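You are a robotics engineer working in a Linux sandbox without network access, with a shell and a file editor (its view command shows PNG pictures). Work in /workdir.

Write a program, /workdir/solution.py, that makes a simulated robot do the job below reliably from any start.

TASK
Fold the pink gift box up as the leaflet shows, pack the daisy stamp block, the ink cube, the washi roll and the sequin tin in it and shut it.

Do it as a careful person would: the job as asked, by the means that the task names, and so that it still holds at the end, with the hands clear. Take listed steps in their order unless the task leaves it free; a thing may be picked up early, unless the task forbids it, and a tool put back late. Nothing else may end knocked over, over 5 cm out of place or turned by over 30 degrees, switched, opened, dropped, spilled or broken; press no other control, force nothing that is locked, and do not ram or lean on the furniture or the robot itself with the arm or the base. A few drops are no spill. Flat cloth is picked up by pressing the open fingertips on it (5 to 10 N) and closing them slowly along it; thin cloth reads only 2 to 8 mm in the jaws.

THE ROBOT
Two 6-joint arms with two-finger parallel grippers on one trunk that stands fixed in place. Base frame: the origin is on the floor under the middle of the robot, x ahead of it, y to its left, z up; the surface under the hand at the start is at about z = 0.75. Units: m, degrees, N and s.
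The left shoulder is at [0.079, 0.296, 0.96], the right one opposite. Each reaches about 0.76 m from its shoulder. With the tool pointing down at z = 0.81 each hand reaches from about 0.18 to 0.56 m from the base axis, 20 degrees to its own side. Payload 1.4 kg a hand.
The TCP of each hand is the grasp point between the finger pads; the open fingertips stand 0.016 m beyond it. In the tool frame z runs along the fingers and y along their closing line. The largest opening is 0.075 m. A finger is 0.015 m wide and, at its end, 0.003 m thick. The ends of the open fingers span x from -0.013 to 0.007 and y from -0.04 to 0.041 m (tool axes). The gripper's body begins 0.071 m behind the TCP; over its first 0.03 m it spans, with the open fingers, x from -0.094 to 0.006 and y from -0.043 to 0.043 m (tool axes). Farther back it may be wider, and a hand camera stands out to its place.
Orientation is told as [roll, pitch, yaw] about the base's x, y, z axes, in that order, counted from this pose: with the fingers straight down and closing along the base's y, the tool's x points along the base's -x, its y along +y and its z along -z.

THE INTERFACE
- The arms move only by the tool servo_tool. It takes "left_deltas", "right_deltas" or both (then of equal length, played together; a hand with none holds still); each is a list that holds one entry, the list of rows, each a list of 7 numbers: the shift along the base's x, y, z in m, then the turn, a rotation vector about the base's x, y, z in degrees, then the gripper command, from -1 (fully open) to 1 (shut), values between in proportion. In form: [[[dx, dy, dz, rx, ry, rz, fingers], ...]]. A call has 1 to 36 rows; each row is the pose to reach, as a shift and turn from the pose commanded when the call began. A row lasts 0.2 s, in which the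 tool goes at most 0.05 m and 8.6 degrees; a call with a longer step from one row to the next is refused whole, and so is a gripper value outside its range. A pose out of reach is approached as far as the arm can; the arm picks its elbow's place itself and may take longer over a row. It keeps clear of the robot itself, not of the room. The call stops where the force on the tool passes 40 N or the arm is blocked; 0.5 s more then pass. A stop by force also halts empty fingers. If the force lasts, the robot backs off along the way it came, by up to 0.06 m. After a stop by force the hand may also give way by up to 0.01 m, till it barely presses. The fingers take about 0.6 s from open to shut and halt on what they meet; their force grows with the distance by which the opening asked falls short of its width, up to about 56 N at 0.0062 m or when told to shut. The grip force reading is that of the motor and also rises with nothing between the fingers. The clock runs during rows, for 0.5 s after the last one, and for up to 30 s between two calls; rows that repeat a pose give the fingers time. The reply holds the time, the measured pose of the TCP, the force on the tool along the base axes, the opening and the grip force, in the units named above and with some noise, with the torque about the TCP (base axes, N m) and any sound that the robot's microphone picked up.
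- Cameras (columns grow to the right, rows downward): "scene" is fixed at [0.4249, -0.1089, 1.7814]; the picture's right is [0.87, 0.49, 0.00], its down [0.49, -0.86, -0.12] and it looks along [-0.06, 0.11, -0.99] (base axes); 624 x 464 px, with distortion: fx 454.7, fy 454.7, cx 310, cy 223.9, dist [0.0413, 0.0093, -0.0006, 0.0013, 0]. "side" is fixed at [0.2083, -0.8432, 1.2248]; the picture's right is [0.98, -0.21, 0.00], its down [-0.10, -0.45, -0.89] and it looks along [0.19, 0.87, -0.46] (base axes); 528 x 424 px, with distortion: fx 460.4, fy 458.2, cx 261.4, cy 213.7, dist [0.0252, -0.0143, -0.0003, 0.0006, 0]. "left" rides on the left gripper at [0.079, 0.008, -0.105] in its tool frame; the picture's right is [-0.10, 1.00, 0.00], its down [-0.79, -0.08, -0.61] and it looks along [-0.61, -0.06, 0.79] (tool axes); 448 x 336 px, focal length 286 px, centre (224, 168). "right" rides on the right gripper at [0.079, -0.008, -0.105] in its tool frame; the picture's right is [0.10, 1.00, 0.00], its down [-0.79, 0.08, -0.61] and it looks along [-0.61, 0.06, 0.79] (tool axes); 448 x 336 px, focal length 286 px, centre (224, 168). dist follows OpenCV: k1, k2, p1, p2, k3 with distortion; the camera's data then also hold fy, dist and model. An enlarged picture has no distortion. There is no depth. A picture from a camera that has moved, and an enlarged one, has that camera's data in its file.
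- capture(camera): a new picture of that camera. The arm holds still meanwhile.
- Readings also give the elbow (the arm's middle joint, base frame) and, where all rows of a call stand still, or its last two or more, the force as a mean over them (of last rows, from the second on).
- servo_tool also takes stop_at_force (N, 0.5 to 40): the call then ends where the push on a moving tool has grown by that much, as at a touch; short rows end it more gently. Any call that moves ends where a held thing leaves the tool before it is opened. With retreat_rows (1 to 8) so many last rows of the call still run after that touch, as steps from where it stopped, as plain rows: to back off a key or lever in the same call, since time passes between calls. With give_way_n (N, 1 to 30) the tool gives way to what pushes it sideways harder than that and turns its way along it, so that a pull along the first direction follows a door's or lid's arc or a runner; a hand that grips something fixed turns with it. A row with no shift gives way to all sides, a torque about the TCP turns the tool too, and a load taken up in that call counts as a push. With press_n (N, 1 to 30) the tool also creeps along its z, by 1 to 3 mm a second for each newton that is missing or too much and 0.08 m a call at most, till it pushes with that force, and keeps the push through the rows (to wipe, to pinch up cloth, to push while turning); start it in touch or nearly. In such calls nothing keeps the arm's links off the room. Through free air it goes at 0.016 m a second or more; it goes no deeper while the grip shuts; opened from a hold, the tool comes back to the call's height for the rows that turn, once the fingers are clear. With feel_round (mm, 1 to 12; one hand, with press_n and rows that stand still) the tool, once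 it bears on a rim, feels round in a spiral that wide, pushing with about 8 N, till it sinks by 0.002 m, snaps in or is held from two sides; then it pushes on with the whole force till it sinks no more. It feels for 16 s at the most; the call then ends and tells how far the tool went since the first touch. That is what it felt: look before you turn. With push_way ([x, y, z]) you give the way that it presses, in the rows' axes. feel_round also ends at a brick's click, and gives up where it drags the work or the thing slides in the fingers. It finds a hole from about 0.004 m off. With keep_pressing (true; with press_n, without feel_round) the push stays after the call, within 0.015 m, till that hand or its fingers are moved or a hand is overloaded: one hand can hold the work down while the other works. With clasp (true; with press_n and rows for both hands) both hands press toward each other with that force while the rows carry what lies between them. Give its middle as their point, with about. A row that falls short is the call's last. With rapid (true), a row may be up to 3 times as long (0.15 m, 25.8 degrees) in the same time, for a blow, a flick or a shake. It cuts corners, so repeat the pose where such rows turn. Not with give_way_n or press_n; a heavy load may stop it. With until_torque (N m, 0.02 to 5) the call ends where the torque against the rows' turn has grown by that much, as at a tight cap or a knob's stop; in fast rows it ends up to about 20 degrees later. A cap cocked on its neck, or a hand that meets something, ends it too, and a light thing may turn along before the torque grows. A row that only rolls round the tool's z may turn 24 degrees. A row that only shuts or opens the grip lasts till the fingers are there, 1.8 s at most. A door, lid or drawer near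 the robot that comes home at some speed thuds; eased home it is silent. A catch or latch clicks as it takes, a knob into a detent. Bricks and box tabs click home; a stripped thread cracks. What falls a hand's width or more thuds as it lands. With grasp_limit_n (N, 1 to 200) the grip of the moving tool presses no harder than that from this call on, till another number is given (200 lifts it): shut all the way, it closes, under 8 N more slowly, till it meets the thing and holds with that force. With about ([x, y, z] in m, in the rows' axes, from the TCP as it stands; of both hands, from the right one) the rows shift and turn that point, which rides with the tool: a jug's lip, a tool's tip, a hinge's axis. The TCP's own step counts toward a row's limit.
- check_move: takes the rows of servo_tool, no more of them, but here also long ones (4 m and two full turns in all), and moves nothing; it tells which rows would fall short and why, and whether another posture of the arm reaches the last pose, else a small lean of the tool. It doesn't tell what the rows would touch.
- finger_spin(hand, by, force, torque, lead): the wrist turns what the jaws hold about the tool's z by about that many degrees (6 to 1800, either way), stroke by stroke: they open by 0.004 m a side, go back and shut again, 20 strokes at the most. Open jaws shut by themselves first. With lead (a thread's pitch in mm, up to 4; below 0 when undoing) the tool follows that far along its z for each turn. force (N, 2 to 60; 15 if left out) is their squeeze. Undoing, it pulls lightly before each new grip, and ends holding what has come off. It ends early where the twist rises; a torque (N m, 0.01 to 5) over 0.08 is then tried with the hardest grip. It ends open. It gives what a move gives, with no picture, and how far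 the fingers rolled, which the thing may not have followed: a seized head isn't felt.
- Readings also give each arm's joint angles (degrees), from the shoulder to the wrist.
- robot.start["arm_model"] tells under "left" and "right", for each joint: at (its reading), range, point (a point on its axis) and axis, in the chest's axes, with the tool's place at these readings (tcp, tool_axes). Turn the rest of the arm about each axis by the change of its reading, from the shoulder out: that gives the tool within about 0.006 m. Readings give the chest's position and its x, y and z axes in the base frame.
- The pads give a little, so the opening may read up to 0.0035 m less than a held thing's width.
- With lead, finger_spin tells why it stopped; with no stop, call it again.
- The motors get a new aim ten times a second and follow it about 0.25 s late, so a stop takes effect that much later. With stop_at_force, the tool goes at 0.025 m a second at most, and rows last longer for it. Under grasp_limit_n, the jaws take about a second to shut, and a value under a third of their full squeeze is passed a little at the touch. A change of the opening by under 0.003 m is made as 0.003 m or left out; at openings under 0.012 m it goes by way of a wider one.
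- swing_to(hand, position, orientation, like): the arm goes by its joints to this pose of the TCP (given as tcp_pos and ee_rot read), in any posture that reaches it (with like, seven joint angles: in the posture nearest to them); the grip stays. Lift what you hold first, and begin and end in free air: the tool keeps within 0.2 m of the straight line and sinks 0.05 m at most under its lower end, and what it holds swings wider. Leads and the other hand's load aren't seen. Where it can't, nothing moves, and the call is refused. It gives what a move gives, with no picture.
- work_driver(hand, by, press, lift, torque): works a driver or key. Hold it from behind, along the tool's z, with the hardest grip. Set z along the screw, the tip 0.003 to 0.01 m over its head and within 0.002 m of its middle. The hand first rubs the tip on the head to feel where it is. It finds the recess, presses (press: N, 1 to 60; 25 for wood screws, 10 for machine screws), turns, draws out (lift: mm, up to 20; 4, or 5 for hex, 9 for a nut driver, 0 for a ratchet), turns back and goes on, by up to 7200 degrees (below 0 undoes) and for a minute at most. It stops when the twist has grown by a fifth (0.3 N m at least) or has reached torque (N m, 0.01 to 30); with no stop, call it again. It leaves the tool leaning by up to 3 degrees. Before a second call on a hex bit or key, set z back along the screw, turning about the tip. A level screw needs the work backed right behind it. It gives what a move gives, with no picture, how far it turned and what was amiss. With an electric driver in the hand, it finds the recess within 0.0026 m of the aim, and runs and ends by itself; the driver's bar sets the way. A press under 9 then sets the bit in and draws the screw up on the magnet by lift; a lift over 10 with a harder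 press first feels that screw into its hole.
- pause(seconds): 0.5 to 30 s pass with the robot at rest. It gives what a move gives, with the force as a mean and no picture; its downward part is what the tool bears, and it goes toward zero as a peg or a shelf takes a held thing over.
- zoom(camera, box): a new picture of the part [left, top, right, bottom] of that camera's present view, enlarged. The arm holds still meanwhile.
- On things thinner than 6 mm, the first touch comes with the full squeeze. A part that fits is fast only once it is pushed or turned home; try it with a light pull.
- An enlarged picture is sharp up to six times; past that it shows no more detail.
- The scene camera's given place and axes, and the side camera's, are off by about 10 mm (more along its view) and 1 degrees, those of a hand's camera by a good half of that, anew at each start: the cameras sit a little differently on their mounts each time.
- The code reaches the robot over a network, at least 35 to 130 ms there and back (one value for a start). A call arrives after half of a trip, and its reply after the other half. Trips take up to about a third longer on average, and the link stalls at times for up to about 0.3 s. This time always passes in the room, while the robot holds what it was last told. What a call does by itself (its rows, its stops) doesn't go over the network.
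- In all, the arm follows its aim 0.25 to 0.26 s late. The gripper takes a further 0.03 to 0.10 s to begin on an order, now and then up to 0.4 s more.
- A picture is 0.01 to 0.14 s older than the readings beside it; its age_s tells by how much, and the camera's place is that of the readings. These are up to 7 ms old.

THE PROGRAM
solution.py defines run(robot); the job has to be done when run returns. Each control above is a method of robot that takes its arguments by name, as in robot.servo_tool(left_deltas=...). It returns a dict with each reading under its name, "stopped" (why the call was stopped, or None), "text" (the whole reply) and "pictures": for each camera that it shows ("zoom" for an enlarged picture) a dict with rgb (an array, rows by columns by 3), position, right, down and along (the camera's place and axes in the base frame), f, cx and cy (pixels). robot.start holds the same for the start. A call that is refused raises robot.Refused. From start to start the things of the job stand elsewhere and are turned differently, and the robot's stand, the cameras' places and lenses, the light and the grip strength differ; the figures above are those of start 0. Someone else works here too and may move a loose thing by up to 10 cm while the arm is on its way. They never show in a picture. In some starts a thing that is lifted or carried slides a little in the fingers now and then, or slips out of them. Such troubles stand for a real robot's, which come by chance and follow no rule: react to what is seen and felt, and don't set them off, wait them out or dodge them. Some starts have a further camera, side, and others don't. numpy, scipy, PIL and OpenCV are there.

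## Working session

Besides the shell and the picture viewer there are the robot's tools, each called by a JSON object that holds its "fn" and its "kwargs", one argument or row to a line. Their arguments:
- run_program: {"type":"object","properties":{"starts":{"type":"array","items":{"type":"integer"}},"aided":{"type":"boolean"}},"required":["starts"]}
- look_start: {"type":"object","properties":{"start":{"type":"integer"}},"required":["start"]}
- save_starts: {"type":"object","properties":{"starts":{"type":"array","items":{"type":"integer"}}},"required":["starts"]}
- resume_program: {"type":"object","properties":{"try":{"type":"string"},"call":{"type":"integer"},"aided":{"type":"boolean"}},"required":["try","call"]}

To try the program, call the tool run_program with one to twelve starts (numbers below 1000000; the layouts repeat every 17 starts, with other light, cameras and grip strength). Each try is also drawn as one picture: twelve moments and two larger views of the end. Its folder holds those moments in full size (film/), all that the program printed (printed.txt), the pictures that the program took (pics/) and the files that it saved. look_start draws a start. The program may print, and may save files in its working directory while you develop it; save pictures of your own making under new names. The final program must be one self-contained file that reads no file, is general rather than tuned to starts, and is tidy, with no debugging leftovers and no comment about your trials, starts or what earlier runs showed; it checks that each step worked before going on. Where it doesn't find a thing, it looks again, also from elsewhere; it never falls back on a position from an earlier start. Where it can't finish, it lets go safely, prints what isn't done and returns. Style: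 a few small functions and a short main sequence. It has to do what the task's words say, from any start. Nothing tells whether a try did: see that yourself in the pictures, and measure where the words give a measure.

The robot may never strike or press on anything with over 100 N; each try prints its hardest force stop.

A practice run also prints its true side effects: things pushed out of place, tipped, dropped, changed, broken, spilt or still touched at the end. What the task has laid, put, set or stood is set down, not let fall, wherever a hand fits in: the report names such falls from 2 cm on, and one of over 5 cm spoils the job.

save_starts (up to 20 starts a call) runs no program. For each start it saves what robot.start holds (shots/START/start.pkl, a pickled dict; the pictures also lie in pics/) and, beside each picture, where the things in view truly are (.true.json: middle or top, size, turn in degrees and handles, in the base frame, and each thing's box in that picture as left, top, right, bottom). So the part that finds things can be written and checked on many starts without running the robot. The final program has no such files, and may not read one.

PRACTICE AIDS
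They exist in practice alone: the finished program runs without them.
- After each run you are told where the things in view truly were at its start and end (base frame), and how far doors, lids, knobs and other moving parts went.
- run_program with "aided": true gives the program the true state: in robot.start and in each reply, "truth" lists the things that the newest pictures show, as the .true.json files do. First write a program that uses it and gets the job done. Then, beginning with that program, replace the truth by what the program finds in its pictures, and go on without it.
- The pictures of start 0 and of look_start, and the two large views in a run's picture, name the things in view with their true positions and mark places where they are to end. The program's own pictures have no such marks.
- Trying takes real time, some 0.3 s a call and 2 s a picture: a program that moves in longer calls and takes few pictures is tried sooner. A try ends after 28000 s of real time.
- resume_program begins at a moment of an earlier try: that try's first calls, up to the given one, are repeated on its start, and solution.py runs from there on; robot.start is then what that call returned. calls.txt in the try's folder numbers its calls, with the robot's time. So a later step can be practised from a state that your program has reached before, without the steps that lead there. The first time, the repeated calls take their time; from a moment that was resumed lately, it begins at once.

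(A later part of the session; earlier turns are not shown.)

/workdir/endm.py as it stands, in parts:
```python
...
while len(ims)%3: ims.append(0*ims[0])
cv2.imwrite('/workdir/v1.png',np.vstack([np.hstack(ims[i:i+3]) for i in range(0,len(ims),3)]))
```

View /workdir/runs/124_start112/film.png

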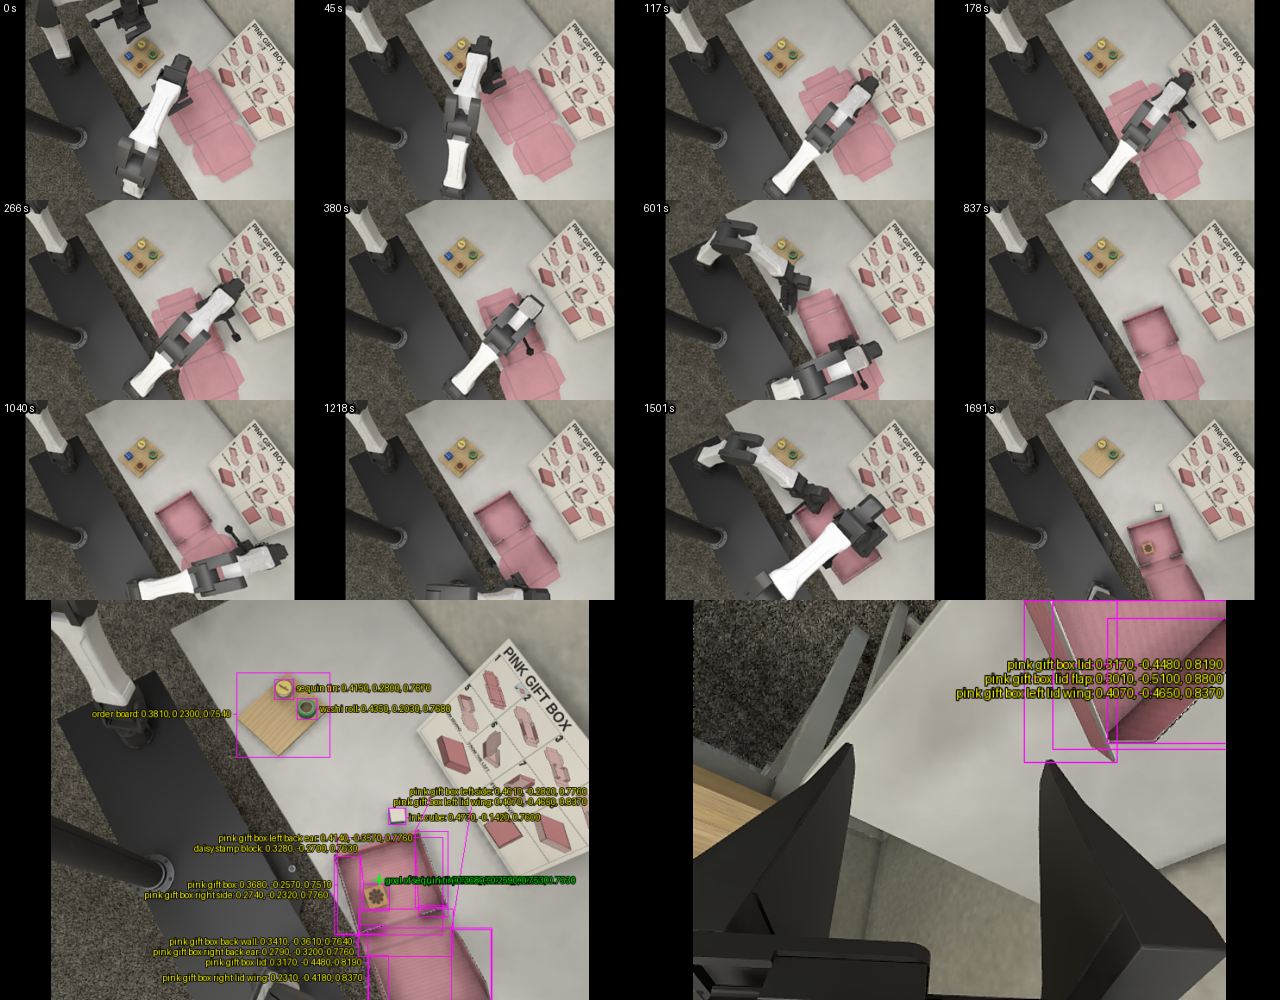

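```bash
cd /workdir && tail -n 95 runs/124_start112/calls.txt | cut -c1-170; ls runs/124_start112/pics | grep png | sort -n | tail -40 | tr '\n' ' '
```

```text
642 1465.9 s servo_tool
643 1466.7 s servo_tool
644 1467.5 s servo_tool
645 1469.4 s servo_tool
646 1471.0 s servo_tool
647 1471.8 s servo_tool
648 1472.6 s servo_tool
649 1476.3 s servo_tool
650 1484.2 s servo_tool
651 1491.9 s servo_tool
652 1493.7 s servo_tool
653 1497.1 s servo_tool
654 1500.9 s servo_tool
655 1503.0 s servo_tool
656 1511.0 s servo_tool
657 1511.9 s servo_tool
658 1515.8 s servo_tool
659 1523.2 s servo_tool
660 1523.2 s capture
661 1530.6 s servo_tool
662 1530.7 s zoom
663 1533.4 s zoom
664 1533.7 s zoom
665 1540.7 s servo_tool
666 1540.7 s capture
667 1543.0 s servo_tool
668 1546.4 s servo_tool
669 1547.3 s servo_tool
670 1549.5 s servo_tool
671 1550.7 s servo_tool
672 1553.5 s servo_tool
673 1554.9 s servo_tool
674 1556.1 s servo_tool
675 1558.8 s servo_tool
676 1566.7 s servo_tool
677 1567.6 s servo_tool
678 1567.6 s zoom
679 1568.0 s zoom
680 1568.3 s zoom
681 1573.3 s servo_tool
682 1573.4 s capture
683 1575.8 s servo_tool
684 1579.2 s servo_tool
685 1580.3 s servo_tool
686 1583.5 s servo_tool
687 1584.6 s servo_tool
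688 1587.4 s servo_tool
689 1588.8 s servo_tool
690 1590.0 s servo_tool
691 1590.9 s servo_tool
692 1591.6 s servo_tool
693 1593.5 s servo_tool
694 1594.2 s swing_to
695 1601.2 s servo_tool
696 1601.3 s zoom
697 1606.2 s servo_tool
698 1606.2 s capture
699 1609.5 s servo_tool
700 1609.5 s capture
701 1613.2 s servo_tool
702 1613.3 s capture
703 1619.2 s servo_tool
704 1619.3 s zoom
705 1624.2 s servo_tool
706 1624.2 s capture
707 1627.5 s servo_tool
708 1627.6 s capture
709 1631.2 s servo_tool
710 1631.2 s capture
711 1637.2 s servo_tool
712 1637.3 s zoom
713 1642.2 s servo_tool
714 1642.2 s capture
715 1645.5 s servo_tool
716 1645.6 s capture
717 1649.2 s servo_tool
718 1649.3 s capture
719 1655.4 s servo_tool
720 1655.4 s zoom
721 1660.3 s servo_tool
722 1660.4 s capture
723 1663.7 s servo_tool
724 1663.7 s capture
725 1667.4 s servo_tool
726 1667.4 s capture
727 1673.3 s servo_tool
728 1673.4 s zoom
729 1678.3 s servo_tool
730 1678.4 s capture
731 1681.6 s servo_tool
732 1681.7 s capture
733 1685.3 s servo_tool
734 1685.4 s capture
735 1691.4 s servo_tool
736 1691.4 s zoom
643_zoom.png 657_right.png 659_right.png 660_zoom.png 672_right.png 674_right.png 675_zoom.png 690_right.png 692_right.png 693_zoom.png 717_left.png 719_zoom.png 720_zoom.png 721_zoom.png 723_left.png 735_zoom.png 736_zoom.png 737_zoom.png 739_left.png 754_zoom.png 756_left.png 758_left.png 760_left.png 762_zoom.png 764_left.png 766_left.png 768_left.png 770_zoom.png 772_left.png 774_left.png 776_left.png 778_zoom.png 780_left.png 783_left.png 785_left.png 787_zoom.png 789_left.png 791_left.png 793_left.png 795_zoom.png 
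```

```bash
cd /workdir && cat src/d_eye.py
```

```text
# ---------------------------------------------------------------- seeing

class View:
    """A picture, with the place of its camera and maps for finding the card's edges."""

    def __init__(self, picture, camera):
        self.rgb, self.camera = picture["rgb"], camera
        self.focal, self.centre = picture["f"], np.array([picture["cx"], picture["cy"]])
        r, g, b = cv2.GaussianBlur(self.rgb.astype(np.float32), (0, 0), 0.7).transpose(2, 0, 1)
        self.tint = 0.65 * r + 0.35 * b - g
        self.pink = self.tint / (g + 20)
        dark = cv2.morphologyEx(np.uint8(r < 62), cv2.MORPH_OPEN, np.ones((7, 7)))
        self.clear = 1 - cv2.dilate(dark, np.ones((9, 9))).astype(np.float32)

    def hide(self, joints):
        """Leave out what an arm with these joints covers."""
        joints = apply(inv(self.camera), joints)
        for link in zip(joints, joints[1:]):
            width = 100 * self.focal / np.mean(link, 0)[2]
            cv2.polylines(self.clear, [np.int32(self.pixels(np.array(link)))], False, 0, int(width))

    def pixels(self, points):
        """Where points given in the camera's frame appear."""
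        return points[..., :2] / np.maximum(points[..., 2:], 1) * self.focal + self.centre

    def nearest_edges(self, pixels, normals, reach):
        """How far along each normal the pink ends; very far where it does not."""
        t = np.arange(-reach - 3, reach + 3.1, 0.5)
        line = pixels[:, None] + normals[:, None] * t[:, None]
        tint, pink, clear = (sample(image, line) for image in (self.tint, self.pink, self.clear))
        drop = 1 - (0.6 * tint[:, 8:-4] + 0.4 * tint[:, 10:-2]) / np.maximum(tint[:, 2:-10], 1)
        slope = tint[:, 4:-8] - tint[:, 8:-4]
        good = (slope >= np.roll(slope, 1, 1)) & (slope > np.roll(slope, -1, 1)) & (slope > 2)
        good &= (pink[:, :-12] > 0.1) & (clear[:, 6:-6] + clear[:, 12:] > 1.99) & (drop > 0.3)
        merit = good * (1 + np.minimum(drop, 0.8) - 0.5 * abs(t[6:-6]) / reach)
        near = merit.argmax(1)[:, None] + np.arange(3, 9)
        weight = np.take_along_axis(np.maximum(-np.diff(tint), 1e-6), near, 1)
        return np.where(good.any(1), (weight * t[near]).sum(1) / weight.sum(1) + 0.25, 1e4)


def sample(image, pixels):
    return cv2.remap(image, np.float32(pixels - 0.5), None, cv2.INTER_LINEAR)


def on_rim(poses, offset=0, face=RIM_FACE):
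    """The rim points of the panels; poses and points are in a camera's frame."""
    facing = -np.sign((poses[:, :3, 2] * poses[:, :3, 3]).sum(1))
    points = RIM + offset + HALF_CARD * np.outer(face * facing[RIM_PANEL], Z)
    return np.einsum("nij,nj->ni", poses[RIM_PANEL, :3, :3], points) + poses[RIM_PANEL, :3, 3]


def card_depth(poses, points):
    """At what fraction of the way to each point the line of sight first meets card."""
    depth = np.full(len(points), np.inf)
    for back, panel in zip(inv(poses), PANELS.values()):
        rays = points @ back[:3, :3].T
        t = (np.sign(back[2, 3]) * HALF_CARD - back[2, 3]) / (rays[:, 2] + 1e-9)
        met = (t > 0) & inside(panel[3], back[:3, 3] + rays * t[:, None])
        depth[met] = np.minimum(depth, t)[met]
    return depth


def measure_edges(view, poses, reach):
    """The rim points where the pink should be seen to end: number, pixel, normal, offset of the edge seen."""
    def on_card(pixels):
        return np.isfinite(card_depth(poses, np.insert(pixels - view.centre, 2, view.focal, axis=1)))

    points, outer = on_rim(poses), on_rim(poses, RIM_NORMAL)
    pixels, distances = view.pixels(points), norm(points, axis=1)
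    cut_shows = RIM_CUT & (((outer - points) * points).sum(1) < -0.25 * distances)
    across = view.pixels(np.where(cut_shows[:, None], on_rim(poses, 0, -RIM_FACE), outer)) - pixels
    normals = (view.pixels(on_rim(poses, np.cross(Z, RIM_NORMAL))) - pixels) @ [[0, -1], [1, 0]]
    normals *= (np.sign((across * normals).sum(1)) / (norm(normals, axis=1) + 1e-9))[:, None]
    shown = (card_depth(poses, points) > 1 - 2 / distances) & (points[:, 2] > 30) & on_card(pixels - 4 * normals)
    shown &= cut_shows | (RIM_FACE > 0) & ~on_card(pixels + 5 * normals)
    shown = np.flatnonzero(shown & (sample(view.clear, pixels[None])[0] > 0.99))
    offsets = view.nearest_edges(pixels[shown], normals[shown], reach) if len(shown) else np.zeros(0)
    return shown, pixels[shown], normals[shown], offsets


def extent(pixels):
    """How much edge these pixels stand for; where they crowd together they count once."""
    return (1 / np.exp(-(cdist(pixels, pixels) / 6) ** 2).sum(1)).sum()


def fit_edges(views, model, spread, x, reaches):
    """Fit x so that model(x), the panel poses in each view's frame, lies on the edges seen.

    Returns x and a score that weighs the edges met against those missed.
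    """
    for reach in reaches:
        now, moved = model(x), [model(x + 0.01 * e) for e in np.eye(len(x))]
        found = []
        for k, view in enumerate(views):
            shown, pixels, normals, offsets = measure_edges(view, now[k], reach)
            J = [((view.pixels(on_rim(m[k])[shown]) - pixels) * normals).sum(1) * 100 for m in moved]
            found.append((np.transpose(J), offsets, pixels + 1e4 * k))
        (J, offsets, pixels), step = map(np.concatenate, zip(*found)), 0 * x
        for sharpness in range(2, 8):
            weight = (2 / reach / (1 + ((offsets - J @ step) * sharpness / reach) ** 2)) ** 2
            known = J.T @ (J * weight[:, None]) + np.diag(spread ** -2.0)
            step = np.linalg.solve(known, J.T @ (weight * offsets) - x / spread ** 2)
        x = x + step
    met = abs(offsets - J @ step) < 1.5
    return x, extent(pixels[met]) - 0.7 * extent(pixels[~met])


CELL = 4
GRID = np.stack(np.meshgrid(np.arange(0, 900, CELL), np.arange(-800, 600, CELL), [0], indexing="ij"), -1)[:, :, 0]


def from_above(view, image, height, grid=GRID):
    return sample(image, view.pixels(apply(inv(view.camera), grid + height * Z)))


# How far the scene camera, then each view from a hand, may be shifted and turned.
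CAMERA_SPREAD = [1, 1, 0.1, 0.01, 0.01, 0.01] + [1.5, 1.5, 1.5, 0.4, 0.4, 0.4] * 2
# Creases that move together, and how they may stand.
STATES = {"front": [("front", "top", "inner"), (0, 0, 0), (0, 16, 0), (25, 16, 0), (50, 16, 0),
                    (52, 55, 10), (52, 55, 55), (90, 82, 97)],
          "lid": [("lid", "back", "flap"), (94, 88, 86), (86, 89, 90), (75, 89, 80),
                  *((lid, back, 70) for lid in (0, 20, 40, 60) for back in (35, 60, 85))]}


class Bench:
    """The robot's arms and cameras, and what is known of the box."""

    def __init__(self, robot):
        self.robot, self.left, self.right = robot, Arm(robot, "left"), Arm(robot, "right")
        self.left.other, self.right.other = self.right, self.left
        self.scene, self.scene_fix = robot.start["pictures"]["scene"], np.eye(4)
        self.place, self.angles = np.eye(4), dict.fromkeys(PANELS, 0.0)

    def scene_view(self, points=None):
        """An undistorted picture from the scene camera, enlarged to the given points."""
        size = np.array(self.scene["rgb"].shape[1::-1])
        corners = np.array([0 * size, size])
        if points is not None:
            whole = View(self.scene, self.scene_fix @ stated_pose(self.scene))
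            pixels = whole.pixels(apply(inv(whole.camera), points))
            corners = np.clip([pixels.min(0) - 25, pixels.max(0) + 25], [[0], [40]], [size - 40, size])
        picture = self.robot.zoom(camera="scene", box=corners.astype(int).ravel().tolist())["pictures"]["zoom"]
        view = View(picture, self.scene_fix @ stated_pose(picture))
        for arm in self.left, self.right:
            view.hide(arm.chain(arm.q)[1][1:4])
        return view

    def hand_view(self, arm):
        picture = self.robot.capture(camera=arm.name)["pictures"][arm.name]
        posture = arm.solve(stated_pose(picture) @ inv(arm.stated_mount), arm.q, False)[0], arm.way
        view = View(picture, arm.true_camera(*posture, arm.errors))
        view.posture = posture
        return view

    def crease(self, name):
        """A frame on a panel's crease: x points into the parent panel, z out of its inner face."""
        parent, out, distance, _ = PANELS[name]
        T = panel_poses(self.place, self.angles)[list(PANELS).index(parent)]
        return T @ pose(distance * out, np.c_[-out, np.cross(out, Z), Z])

    def card(self):
        return on_rim(panel_poses(self.place, self.angles))

    def middle(self, name):
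        """A panel's middle in the box's frame."""
        return apply(inv(self.place), self.card()[RIM_PANEL == list(PANELS).index(name)].mean(0))

    def search(self, view, turns=180):
        """Where the box lies roughly, by its shape from above."""
        seen = np.float32(from_above(view, view.pink, 3) > 0.15) - 0.5 * from_above(view, view.clear, 3)
        slant = (self.place - view.camera)[:2, 3] / view.camera[2, 3]
        matches = []
        for yaw in yaw_of(self.place) + np.arange(-turns, turns, 4):
            shape = np.zeros((181, 181), np.float32)
            for T, panel in zip(panel_poses(pose(R=turn(Z, yaw)), self.angles), PANELS.values()):
                corners = panel[3] @ T[:3, :2].T + T[:3, 3]
                cv2.fillPoly(shape, [np.int32((corners[:, :2] + corners[:, 2:] * slant)[:, ::-1] / CELL + 90.5)], 1)
            overlap = cv2.filter2D(seen, -1, shape, borderType=cv2.BORDER_CONSTANT)
            matches.append((overlap.max(), yaw, overlap.argmax()))
        _, yaw, cell = max(matches)
        return pose(GRID.reshape(-1, 3)[cell], turn(Z, yaw))

    def guesses(self, name):
        """How a crease, and those that move with it, may stand."""
        if name in STATES:
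            return [dict(zip(STATES[name][0], state)) for state in STATES[name][1:]]
        side = {PANELS[name][0]: self.angles[PANELS[name][0]]} if name.endswith("ear") else {}
        return [{name: angle, **side} for angle in range(0, 91, 10)]

    def fit(self, views, place, guess):
        """The score, place and crease angles of the box that fits the views best, near a guess."""
        angles = {**self.angles, **guess}
        names = [name for name in PANELS if name in guess or name.endswith("ear") or angles[name] > 5]
        spread = np.r_[20, 20, 8, [12 if name in guess else 3 for name in names], CAMERA_SPREAD[:6 * len(views)]]

        def box(x):
            changed = {name: angles[name] + change for name, change in zip(names, x[3:])}
            return place @ pose((x[0], x[1], 0), turn(Z, x[2])), {**angles, **changed}

        def model(x):
            poses, errors = panel_poses(*box(x)), x[3 + len(names):].reshape(-1, 6)
            return [inv(view.camera @ nudge(error)) @ poses for view, error in zip(views, errors)]

        x, score = fit_edges(views, model, spread, 0 * spread, (30, 20, 12, 7, 4, 3))
        place, angles = box(x)
        self.last_x = {**getattr(self, 'last_x', {}), score: x[9 + len(names):]}  #dev
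        return score, place, {name: angles[name] for name in guess}

    def look(self, name=None, *hand_views):
        """Measure where the box lies and how far a crease is folded, from above and from the hands."""
        views = [self.scene_view(self.card()), *hand_views]
        keep('look', views=[(cv2.imencode('.jpg', v.rgb, [1, 97])[1].ravel(), v.focal, v.centre, v.camera) for v in views], place=self.place, angles=dict(self.angles), name=name, truth=self.robot.truth, to_mine=getattr(self, 'to_mine', None), joints=[a.chain(a.q)[1] for a in (self.left, self.right)])  #dev
        self.last_x = {}  #dev
        found = self.search(views[0], 32)
        places = [self.place, found] if norm(between(self.place, found)) > 20 else [self.place]
        if len(places) > 1: log('  elsewhere?', between(self.place, found))  #dev
        fits = [self.fit(views, place, guess) for place in places for guess in (self.guesses(name) if name else [{}])]
        score, place, angles = max(fits, key=lambda fit: fit[0])
        if score < 10:
            log('  look#%d low' % _kept[0], score)  #dev
            raise Stuck("the box is not seen as it should be")
        self.place = place
        self.angles.update(angles)
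        report(self, list(angles), score, self.last_x[score])  #dev
        return views[0]

    def let_go(self):
        """Take both hands off the work. A hand that is held up on its way tries once more."""
        for move in Arm.ease, Arm.park, Arm.park:
            for arm in self.left, self.right:
                with suppress(Stuck, self.robot.Refused):
                    move(arm)


def find_blank(bench):
    """Find the flat blank exactly, and true the scene camera up on it."""
    view = bench.scene_view(apply(bench.place, RIM))

    def place(x):
        return bench.place @ pose((x[0], x[1], 0), turn(Z, x[2]))

    x, score = fit_edges([view], lambda x: [inv(view.camera @ nudge(x[3:])) @ panel_poses(place(x), bench.angles)],
                         np.r_[50, 50, 20, 10, 10, 20, 1, 1, 0.5], np.zeros(9), (20, 12, 7, 4, 3, 3))
    log('blank', place(x)[:2, 3], x, score)  #dev
    if score < 70:
        raise Stuck("the flat box was not found")
    bench.place, bench.scene_fix = place(x), view.camera @ nudge(x[3:]) @ inv(view.camera) @ bench.scene_fix


def true_mount(views, mount):
    """Where the camera sits on the hand, from where it sees the corners of the open fingertips."""
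    corners = np.array([[6.4, -38.7, 15], [6.4, 38.7, 15]])
    red = np.float32(np.percentile([view.rgb[..., 0] for view in views], 60, axis=0))
    window = np.stack(np.meshgrid(np.arange(-35, 35, 0.25), np.arange(-45, 45, 0.25)), -1)

    def expected(x):
        return views[0].pixels(apply(inv(pose(x[:3], turn(Z, x[3])) @ mount), corners))

    seen = []
    for pixel in expected(np.zeros(4)):
        patch = sample(red, pixel + window)
        parts = cv2.connectedComponents(np.uint8(patch < (patch[-1].min() + np.median(patch[:40])) / 2))[1]
        finger = parts == parts[-1, patch[-1].argmin()]
        top = finger.any(1).argmax()
        seen.append(pixel + [window[top, finger[top + 6], 0].mean(), window[top, 0, 1]])
    x = least_squares(lambda x: (expected(x) - seen).ravel(), np.zeros(4)).x
    log('mount', x)  #dev
    return pose(x[:3], turn(Z, x[3])) @ mount


def calibrate(bench, arm, viewpoints):
    """Learn from views of the flat blank how far the arm's readings are off."""
    place, flat, views = bench.place, panel_poses(bench.place, bench.angles), []
    for at, R in viewpoints:
        arm.travel(np.eye(4), at, R, 75, height=90)
        views.append(bench.hand_view(arm))
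    arm.park()
    bench.look()
    if norm(between(place, bench.place)) > 2.5:
        raise Stuck("the box was moved")
    arm.mount = true_mount(views, arm.mount)

    def refit(errors, count, reaches):
        def model(x):
            return [inv(arm.true_camera(*view.posture, x)) @ flat for view in views[:count]]
        errors, score = fit_edges(views[:count], model, ERROR_SPREAD, errors, reaches)
        return score, tuple(errors)

    wrist_errors = [np.r_[0, 0, 0, a, b, np.zeros(19)] for a in (-5, 0, 5) for b in (-4, 0, 4)]
    score, errors = max(refit(errors, 2, (40, 30, 20, 12, 7, 4)) for errors in wrist_errors)
    for count in range(3, len(views) + 1):
        score, errors = refit(np.array(errors), count, (25, 12, 6, 3))
        log(score, end=' ')  #dev
    log('cal', arm.name, np.array(errors))  #dev
    if score < 22 * len(views):
        raise Stuck(f"the {arm.name} hand could not be trued up")
    arm.errors = np.array(errors)


# Log ratios red/green and green/blue, counted from those of the table.
COLOURS = {"table": (0, 0), "board": (0.14, 0.26), "card": (0.36, -0.08), "card in shade": (0.6, 0.05),
           "daisy stamp block": (0.28, 0.32), "sequin tin": (0.07, 0.5),
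           "ink cube": (-0.36, -0.42), "washi roll": (-0.33, 0.4)}
# Width of each thing, and how far down from its top it keeps its colour.
THINGS = {"daisy stamp block": (45, 14), "ink cube": (34, 9), "washi roll": (46, 19), "sequin tin": (42, 0)}
SQUARE = "daisy stamp block", "ink cube"
BOARD, HEIGHT = 9, 19  # how high the board and the things are


def colour_mask(view, name):
    logs = np.log(cv2.GaussianBlur(np.float32(view.rgb), (0, 0), 0.8) + 8)
    ratios = logs[..., :2] - logs[..., 1:]

    def commonest(colour):
        lit = ratios[view.clear > 0]
        for spread in (0.12, 0.08, 0.06, 0.04, 0.04):
            colour = np.median([colour, *lit[norm(lit - colour, axis=1) < spread][::20]], axis=0)
        return colour

    ratios -= commonest((0.05, 0.09))
    ratios *= np.clip(norm(COLOURS["board"]) / norm(commonest(COLOURS["board"])), 0.8, 1.3)
    nearest = np.argmin([norm(ratios - colour, axis=2) for colour in COLOURS.values()], 0)
    return np.float32(nearest == list(COLOURS).index(name))


def find_thing(bench, view, name):
    """The pose of a thing's foot, or None where it is not seen whole."""
    width, depth = THINGS[name]
    mask = colour_mask(view, name)
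    cell = cv2.blur(from_above(view, mask, BOARD + HEIGHT), (width // CELL,) * 2).argmax()
    patch = (GRID[:121, :121] - GRID[60, 60]) / CELL + GRID.reshape(-1, 3)[cell]
    patch[..., 2] = BOARD if inside(cv2.convexHull(bench.board)[:, 0], patch[60])[60] else HALF_CARD
    foot = np.ones(patch.shape[:2], np.uint8)
    for height in (HEIGHT, HEIGHT - depth):
        seen = cv2.blur(from_above(view, mask, height, patch), (3, 3)) > 0.5
        seen = cv2.morphologyEx(np.uint8(seen), cv2.MORPH_CLOSE, np.ones((9, 9)))
        outlines = cv2.findContours(seen, cv2.RETR_EXTERNAL, cv2.CHAIN_APPROX_NONE)[0]
        if not outlines:
            return None
        foot *= cv2.fillConvexPoly(0 * seen, cv2.convexHull(max(outlines, key=len)), 1)
    if not 0.45 < foot.sum() / width ** 2 < 1.35:
        return None
    points = patch[foot > 0]
    return pose(points.mean(0), turn(Z, cv2.minAreaRect(np.float32(points[:, :2]))[2]))


def find_room(bench):
    """Find the table's near edge and the board. Away from the robot, the table is free as far as the blank lies."""
    view, (x, y) = bench.scene_view(), bench.place[:2, 3]
    shade = np.log(from_above(view, np.float32(view.rgb[..., 1]), 0) + 10)[:, abs(GRID[0, :, 1] - y) < 350]
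    steps, places = np.median(abs(shade[2:] - shade[:-2]), axis=1), GRID[1:-1, 0, 0]
    steps *= (x - 300 < places) & (places < x - 155)
    bench.edge = places[steps > 0.5 * steps.max()].max()
    bench.far = apply(bench.place, RIM)[:, 0].max()
    wood = np.uint8(cv2.blur(from_above(view, colour_mask(view, "board"), 8), (3, 3)) > 0.4)
    near = (GRID[..., 0] > bench.edge) & (norm(GRID - apply(bench.place, 300 * Y), axis=2) < 400)
    _, parts, stats, _ = cv2.connectedComponentsWithStats(wood * near)
    if len(stats) < 2:
        raise Stuck("the board with the things was not found")
    bench.board = GRID[parts == 1 + stats[1:, cv2.CC_STAT_AREA].argmax()][:, :2]
    log('room', bench.edge, round(bench.far), len(bench.board), bench.board.mean(0), bench.board[bench.board[:, 1].argmin()])  #dev
```

```bash
cd /workdir && cat > mont.py <<'E'
import cv2,numpy as np,sys
r=sys.argv[1]; names=sys.argv[2:]
ims=[]
for n in names:
    im=cv2.imread(f'/workdir/runs/{r}/pics/{n}.png'); h,w=im.shape[:2]; s=min(480/w,380/h); im=cv2.resize(im,None,fx=s,fy=s,interpolation=cv2.INTER_AREA)
    c=np.zeros((380,480,3),np.uint8); c[:im.shape[0],:im.shape[1]]=im[:380,:480]; cv2.putText(c,n,(5,22),0,0.7,(0,255,255),2); ims.append(c)
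while len(ims)%4: ims.append(0*ims[0])
cv2.imwrite('/workdir/v1.png',np.vstack([np.hstack(ims[i:i+4]) for i in range(0,len(ims),4)]))
E
python3 - 124_start112 717_left 719_zoom 723_left 735_zoom 737_zoom 739_left 754_zoom 758_left < mont.py; cat src/b_arm.py
```

```text
# ---------------------------------------------------------------- the arms

JOINTS = [0, 1, 3, 4, 5, 6]
STIFFNESS = np.radians([80, 80, 80, 10, 10, 10]) * 1000  # N mm per degree
FRICTION = np.array([0.37, 0.31, 0.33, 0.8, 0.85, 0.9])  # degrees that a joint trails
FRICTION_PER_LEVER = np.array([0, 2.33, 2.3, 5, 5, 0]) / 1000
SAG_PER_LEVER = np.array([0, 2.5, 0, 9, 13, 0]) / 1000
FLEX = np.array([0.06, 0.05, 0.05, 0.9, 1, 0.9]) / 1000  # degrees per N mm that the readings miss
BACKLASH = 0.11
MOST_LEAD = 30  # degrees by which a push may turn the commanded pose
# Spread of what is calibrated: joint zeros, joint gains, arm base, camera mount.
ERROR_SPREAD = np.r_[[1.5] * 3, [4] * 3, [0.5] * 6, [20] * 3, [1.5] * 3, [0.5] * 6]
TIPS = pose(16 * Z)
HAND = [(6, -43, -75), (6, 43, -75), (-97, -43, -75), (-97, 43, -75), (79, 0, -105)]
TRUNK = 188  # the hand has to stay ahead of this x
PARKED = np.array([-50, 10, 90, 75, 90, 0])


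def in_short_steps(last, rows):
    steps = []
    for goal, fingers in rows:
        step = between(last, goal)
        n = int(max(norm(step[:3]) / 48, norm(step[3:]) / 8.2)) + 1
        steps += [(advance(last, step * (k + 1) / n), fingers) for k in range(n)]
        last = goal
    return steps


class Arm:
    """A soft arm, steered by where its fingertips truly are.

    Moves are given in `frame`. They lead the point between the fingertips or, with
    finger = 1 or -1, the tip on that side of the tool's y.
    """

    def __init__(self, robot, name):
        self.robot, self.name, self.reply = robot, name, robot.start
        model, chest = robot.start["arm_model"][name], world(robot.start["chest position"])
        self.home, ranges, points, axes = (np.array(model[key])[JOINTS]
                                           for key in ("at", "range", "point", "axis"))
        self.low, self.high = ranges.T
        self.low[2] = 38  # a straighter elbow does not follow its commands
        self.points, self.axes = points * 1000 + chest, axes / norm(axes, axis=1)[:, None]
        tool_axes = Rotation.from_matrix(np.transpose(model["tool_axes"])).as_matrix()
        self.tool = self.command = pose(np.array(model["tcp"]) * 1000 + chest, tool_axes)
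        self.mount = self.stated_mount = inv(self.tool) @ stated_pose(robot.start["pictures"][name])
        self.errors, self.frame = np.zeros(len(ERROR_SPREAD)), np.eye(4)
        self.q, self.way, self.trim = self.home.copy(), np.zeros(6), np.zeros(6)
        self.gap, self.finger, self.push, self.clicked = 75.0, 0, np.zeros(3), False
        self.rows, self.at_rest, self.squeeze, self.adrift, self.other = [], [], 25, False, None

    def chain(self, q):
        """The TCP as the robot reads it, and each joint's place and axis."""
        T, points, axes = np.eye(4), [], []
        for point, axis, angle in zip(self.points, self.axes, q - self.home):
            points.append(apply(T, point))
            axes.append(T[:3, :3] @ axis)
            T = T @ about(point, axis, angle)
        return T @ self.tool, np.array(points), np.array(axes)

    def torques(self, q, point, force):
        T, points, axes = self.chain(q)
        return force @ np.cross(axes, apply(T, point) - points).T

    def true_tool(self, q, way=0, errors=None):
        e = self.errors if errors is None else errors
        slack = SAG_PER_LEVER * self.torques(q, (-44, 0, -120), -Z) - BACKLASH * way
        q = q + slack + e[:6] + e[6:12] * np.radians(q - self.home)
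        return pose(400 * X) @ nudge(e[12:18]) @ pose(-400 * X) @ self.chain(q)[0]

    def true_camera(self, q, way, errors):
        return self.true_tool(q, way, errors) @ nudge(errors[18:]) @ self.mount

    def solve(self, goal, q, true=True):
        """Joint readings that bring the TCP to the goal, and what is then missing."""
        low, high = (self.low + 3, self.high - 3) if true else (self.low - 30, self.high + 30)
        for _ in range(40):
            T, points, axes = self.chain(q)
            miss = between(self.true_tool(q) if true else T, goal) * [1, 1, 1, 2, 2, 2]
            if norm(miss) < 0.03:
                break
            J = np.c_[np.radians(np.cross(axes, T[:3, 3] - points)), 2 * axes].T
            for joint in (2, 5, 3, 0):
                step = np.linalg.solve(J.T @ J + 0.003 * np.eye(6), J.T @ miss)
                if q[joint] == (high if step[joint] > 0 else low)[joint]:
                    J[:, joint] = 0
            step /= max(1, abs(step).max() / 15)
            q = np.clip(q + step, low, high)
        return q, norm(miss)

    def reaches(self, T):
        q, miss = self.solve(T @ inv(TIPS), self.home)
        return miss < 1 and apply(self.chain(q)[0], HAND)[:, 0].min() > TRUNK

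    def offset(self, point):
        """How far the hand's body truly is from where it is read, with the fingers at a point."""
        q = self.solve(pose(point, DOWN), self.home)[0]
        return apply(self.true_tool(q) - self.chain(q)[0], -75 * Z)

    def first_reachable(self, frame, points, turns):
        """The first of the turns in which the fingertips reach all points."""
        for R in turns:
            if all(self.reaches(frame @ pose(at, R)) for at in points):
                return R
        raise Stuck(f"the {self.name} hand cannot reach")

    def heading(self, point):
        return np.degrees(np.arctan2(point[1] - self.points[0, 1], point[0] - self.points[0, 0]))

    def read(self, key):
        return np.array(self.reply[f"{self.name}_{key}"])

    def joints(self):
        R = Rotation.from_euler("xyz", self.read("ee_rot"), degrees=True).as_matrix() @ DOWN
        return self.solve(pose(world(self.read("tcp_pos")), R), self.read("joint angles")[JOINTS], False)[0]

    def opening(self):
        return self.read("opening") * 1000

    def led(self):
        return TIPS @ pose(self.finger * self.gap / 2 * Y)

    def aim(self, q=None):
        return inv(self.frame) @ self.true_tool(self.q if q is None else q) @ self.led()

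    def at(self):
        return self.aim(self.joints() - FLEX * self.load())[:3, 3]

    def levers(self):
        """The joint torques for a push of 1 N along x, y and z."""
        return self.torques(self.q + self.errors[:6], self.led()[:3, 3], np.eye(3))

    def load(self):
        torques = self.push @ self.levers()
        return torques / max(1, norm(torques * (1 / STIFFNESS + FLEX) @ self.chain(self.q)[2]) / MOST_LEAD)

    def queue(self, q, grip=None):
        """Add a row that leads the joints by their friction and by the push that is wanted."""
        self.way = np.clip(self.way + 12 * (q - self.q), -1, 1)
        self.trim *= np.exp(-abs(q - self.q) / 6)
        self.q = q
        lead = self.friction() * self.way + self.trim + self.load() * (1 / STIFFNESS + FLEX)
        goal = self.chain(np.clip(q + lead, self.low + 1, self.high - 1))[0]
        self.rows.append((goal, np.clip(1 - (self.gap if grip is None else grip) / 37.5, -1, 1)))

    def friction(self):
        return FRICTION + FRICTION_PER_LEVER * abs(self.torques(self.q, (-44, 0, -131), -Z))

    def plan(self, at=None, R=None, gap=None, push=None, grip=None, pace=12, rows=1):
        """Queue a straight move; what is left out stays. `grip` is an opening asked short of `gap`."""
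        first, gap0, push0 = self.aim(), self.gap, self.push
        step = between(first, pose(first[:3, 3] if at is None else at, first[:3, :3] if R is None else R))
        gap = gap0 if gap is None else gap
        push = push0 if push is None else self.frame[:3, :3] @ push
        n = int(np.ceil(max(rows, norm(step[:3]) / pace, norm(step[3:]) / min(pace / 2.5, 8),
                            abs(gap - gap0) / min(pace, 20), norm((push - push0) / [1.2, 1.2, 4]))))
        for t in np.arange(1, n + 1) / n:
            self.gap, self.push = gap0 + (gap - gap0) * t, push0 + (push - push0) * t
            q, miss = self.solve(self.frame @ advance(first, step * t) @ inv(self.led()), self.q)
            if miss > 2: log('IK short', self.name, round(miss), q)  #dev
            if miss > 15:
                raise Stuck(f"the {self.name} hand cannot reach")
            self.queue(q, grip)
        return self

    def play(self, squeeze=25):
        """Send the queued rows; go on where card merely slid from the grip."""
        rows, self.rows, self.squeeze, stops = self.rows, [], squeeze, 0
        while rows:
            rows, self.at_rest = in_short_steps(self.command, rows), []
            done, self.at_rest = self.send(rows[:36]), rows[-1:]
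            (goal, fingers), rows, text = rows[done - 1], rows[done:], self.reply["text"]
            if "left the tool" in text and stops < 8:
                step, stops = between(self.command, goal), stops + 1
                rows[:0] = [(advance(self.command, step * (k + 1) / 8), fingers) for k in range(8)]
            elif "would meet" in text and norm(between(self.command, self.at_rest[0][0])) < 40:
                return
            elif "would meet" in text or self.reply["stopped"]:
                self.q, self.push, self.way, self.trim = self.joints(), 0 * Z, np.zeros(6), np.zeros(6)
                self.at_rest = [(self.command, fingers)]
                raise Stuck(f"the {self.name} arm was held up")

    def send(self, rows):
        """Make one call, keep track of the commanded pose and tell how many rows were played."""
        deltas = [np.r_[between(self.command, T) / [1e3, 1e3, 1e3, 1, 1, 1], fingers].tolist() for T, fingers in rows]
        self.reply = self.other.reply = self.robot.servo_tool(**{f"{self.name}_deltas": [deltas]},
                                                              grasp_limit_n=self.squeeze)
        remarks(self.reply)  #dev
        text, poses = self.reply["text"], [self.command, *(T for T, _ in rows)]
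        ended = re.search(r"stopped in row (\d+)|row (\d+): the arm would meet[^;]*; short by ([\d.]+)", text)
        done = int(ended[1] or ended[2]) if ended else len(rows)
        self.command, self.clicked = poses[done], self.clicked or "click" in text
        self.adrift |= bool(self.reply["stopped"]) or "out of reach" in text
        if self.reply["stopped"]:
            self.recover(poses[done - 1:done + 1])
        elif ended:
            back = between(poses[done], poses[done - 1])
            self.command = advance(poses[done], back * min(1, 1000 * float(ended[3]) / (norm(back[:3]) + 0.1)))
        return done

    def recover(self, step):
        """A stop sets both arms' commands to where they stood; the moving one has run on a little since."""
        first, last = (self.solve(T, self.q, False)[0] for T in step)
        run_on = np.clip(1.25 * (last - first), -self.friction(), self.friction())
        self.command, other, reply = self.chain(self.joints() - run_on)[0], self.other, self.reply
        other.command, other.adrift, other.rows = other.chain(other.joints())[0], True, other.at_rest
        other.play(other.squeeze)
        self.reply = reply

    def go(self, *args, squeeze=25, **kwargs):
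        self.plan(*args, **kwargs).play(squeeze)

    def follow(self, at, R=None, gap=None, more=0, least=-8, most=8):
        """A short move that pushes harder, within limits, as far as the card has kept the fingers from their aim."""
        axes = self.frame[:3, :3]
        levers = axes.T @ self.levers()
        give = np.radians(levers / STIFFNESS) @ levers.T + np.eye(3)
        push = self.push @ axes + more + np.linalg.solve(give, self.aim()[:3, 3] - self.at())
        self.go(at, R, gap, np.clip(push, least, most), rows=2)

    def settle(self, within=1.2):
        """Trim away what friction has left between the aim and the readings."""
        for _ in range(3):
            if norm(self.at() - self.aim()[:3, 3]) < within:
                break
            miss, friction = self.q - self.joints(), self.friction()
            held = friction * self.way + self.trim + miss
            off = abs(miss) > [0.05, 0.05, 0.07, 0.12, 0.15, 0.3]
            self.way = np.where(off, np.sign(miss), self.way)
            trim = np.where(held * self.way > 0.6 * friction, held, 0.85 * friction * self.way)
            self.trim = np.where(off, np.clip(trim - friction * self.way, -friction, friction), self.trim)
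            self.go()

    def swing(self, q, height):
        """Queue a move through free air, joint by joint, that stays above a height."""
        first = self.q
        n = int(abs(q - first).max() / 5) + 2
        for t in np.arange(1, n + 1) / n:
            self.queue(self.raised(first + (q - first) * (0.5 - cos(180 * t) / 2), height))

    def raised(self, q, height):
        T = self.true_tool(q)
        return self.solve(pose(max(0, height - (T @ TIPS)[2, 3]) * Z) @ T, q)[0]

    def rise(self, height):
        """Go up into free air. After a stop the commanded pose is unknown, so it is set anew there."""
        self.push = 0 * Z
        self.swing(self.raised(self.q, height), -50)
        if self.adrift:
            self.play()
            position = self.command[:3, 3] / 1000 + 0.75 * Z
            orientation = Rotation.from_matrix(self.command[:3, :3] @ DOWN).as_euler("xyz", degrees=True)
            with suppress(self.robot.Refused):
                self.reply = self.robot.swing_to(hand=self.name, like=self.read("joint angles").tolist(),
                                                 position=position.tolist(), orientation=orientation.tolist())
                remarks(self.reply)  #dev
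                self.adrift = False

    def travel(self, frame, at, R, gap, finger=0, height=100):
        """Rise, cross over at a safe height and come down to a pose in a new frame."""
        self.rise(height)
        self.frame, self.gap, self.finger = frame, gap, finger
        q, miss = self.solve(frame @ pose(at, R) @ inv(self.led()), self.home)
        if miss > 15:
            raise Stuck(f"the {self.name} hand cannot reach")
        self.swing(self.raised(q, height), height)
        self.plan().go(at, R, rows=2)

    def ease(self):
        """Stop pushing, then stop gripping."""
        if self.push.any():
            self.go(push=0 * Z)
        if self.read("grasp_force") > 3:
            self.go(gap=min(75, self.opening() + 14), rows=3)

    def park(self):
        if abs(self.q - PARKED).max() > 1:
            self.ease()
            self.rise(200)
            self.gap = 75
            self.swing(PARKED, 180)
            self.play()

    def press(self, force):
        """Bear down. Where the robot takes that for a block, a lighter push has to do."""
        for share in 1, 0.8, 0.65:
            with suppress(Stuck):
                self.go(push=-share * force * Z)
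                if self.read("ft_force")[2] < 34:
                    return
        raise Stuck(f"the {self.name} hand could not bear down")

    def touch(self, **grip):
        """Come down until the fingers bear, and take where they stand as the aim."""
        x, y, z = self.aim()[:3, 3]
        for height in np.arange(z - 3, -30, -3):
            self.go((x, y, height), **grip)
            if self.read("ft_force")[2] > 2 and self.at()[2] - self.aim()[2, 3] > 4:
                self.q = self.joints()
                return
        raise Stuck("the fingers found nothing to bear on")
```

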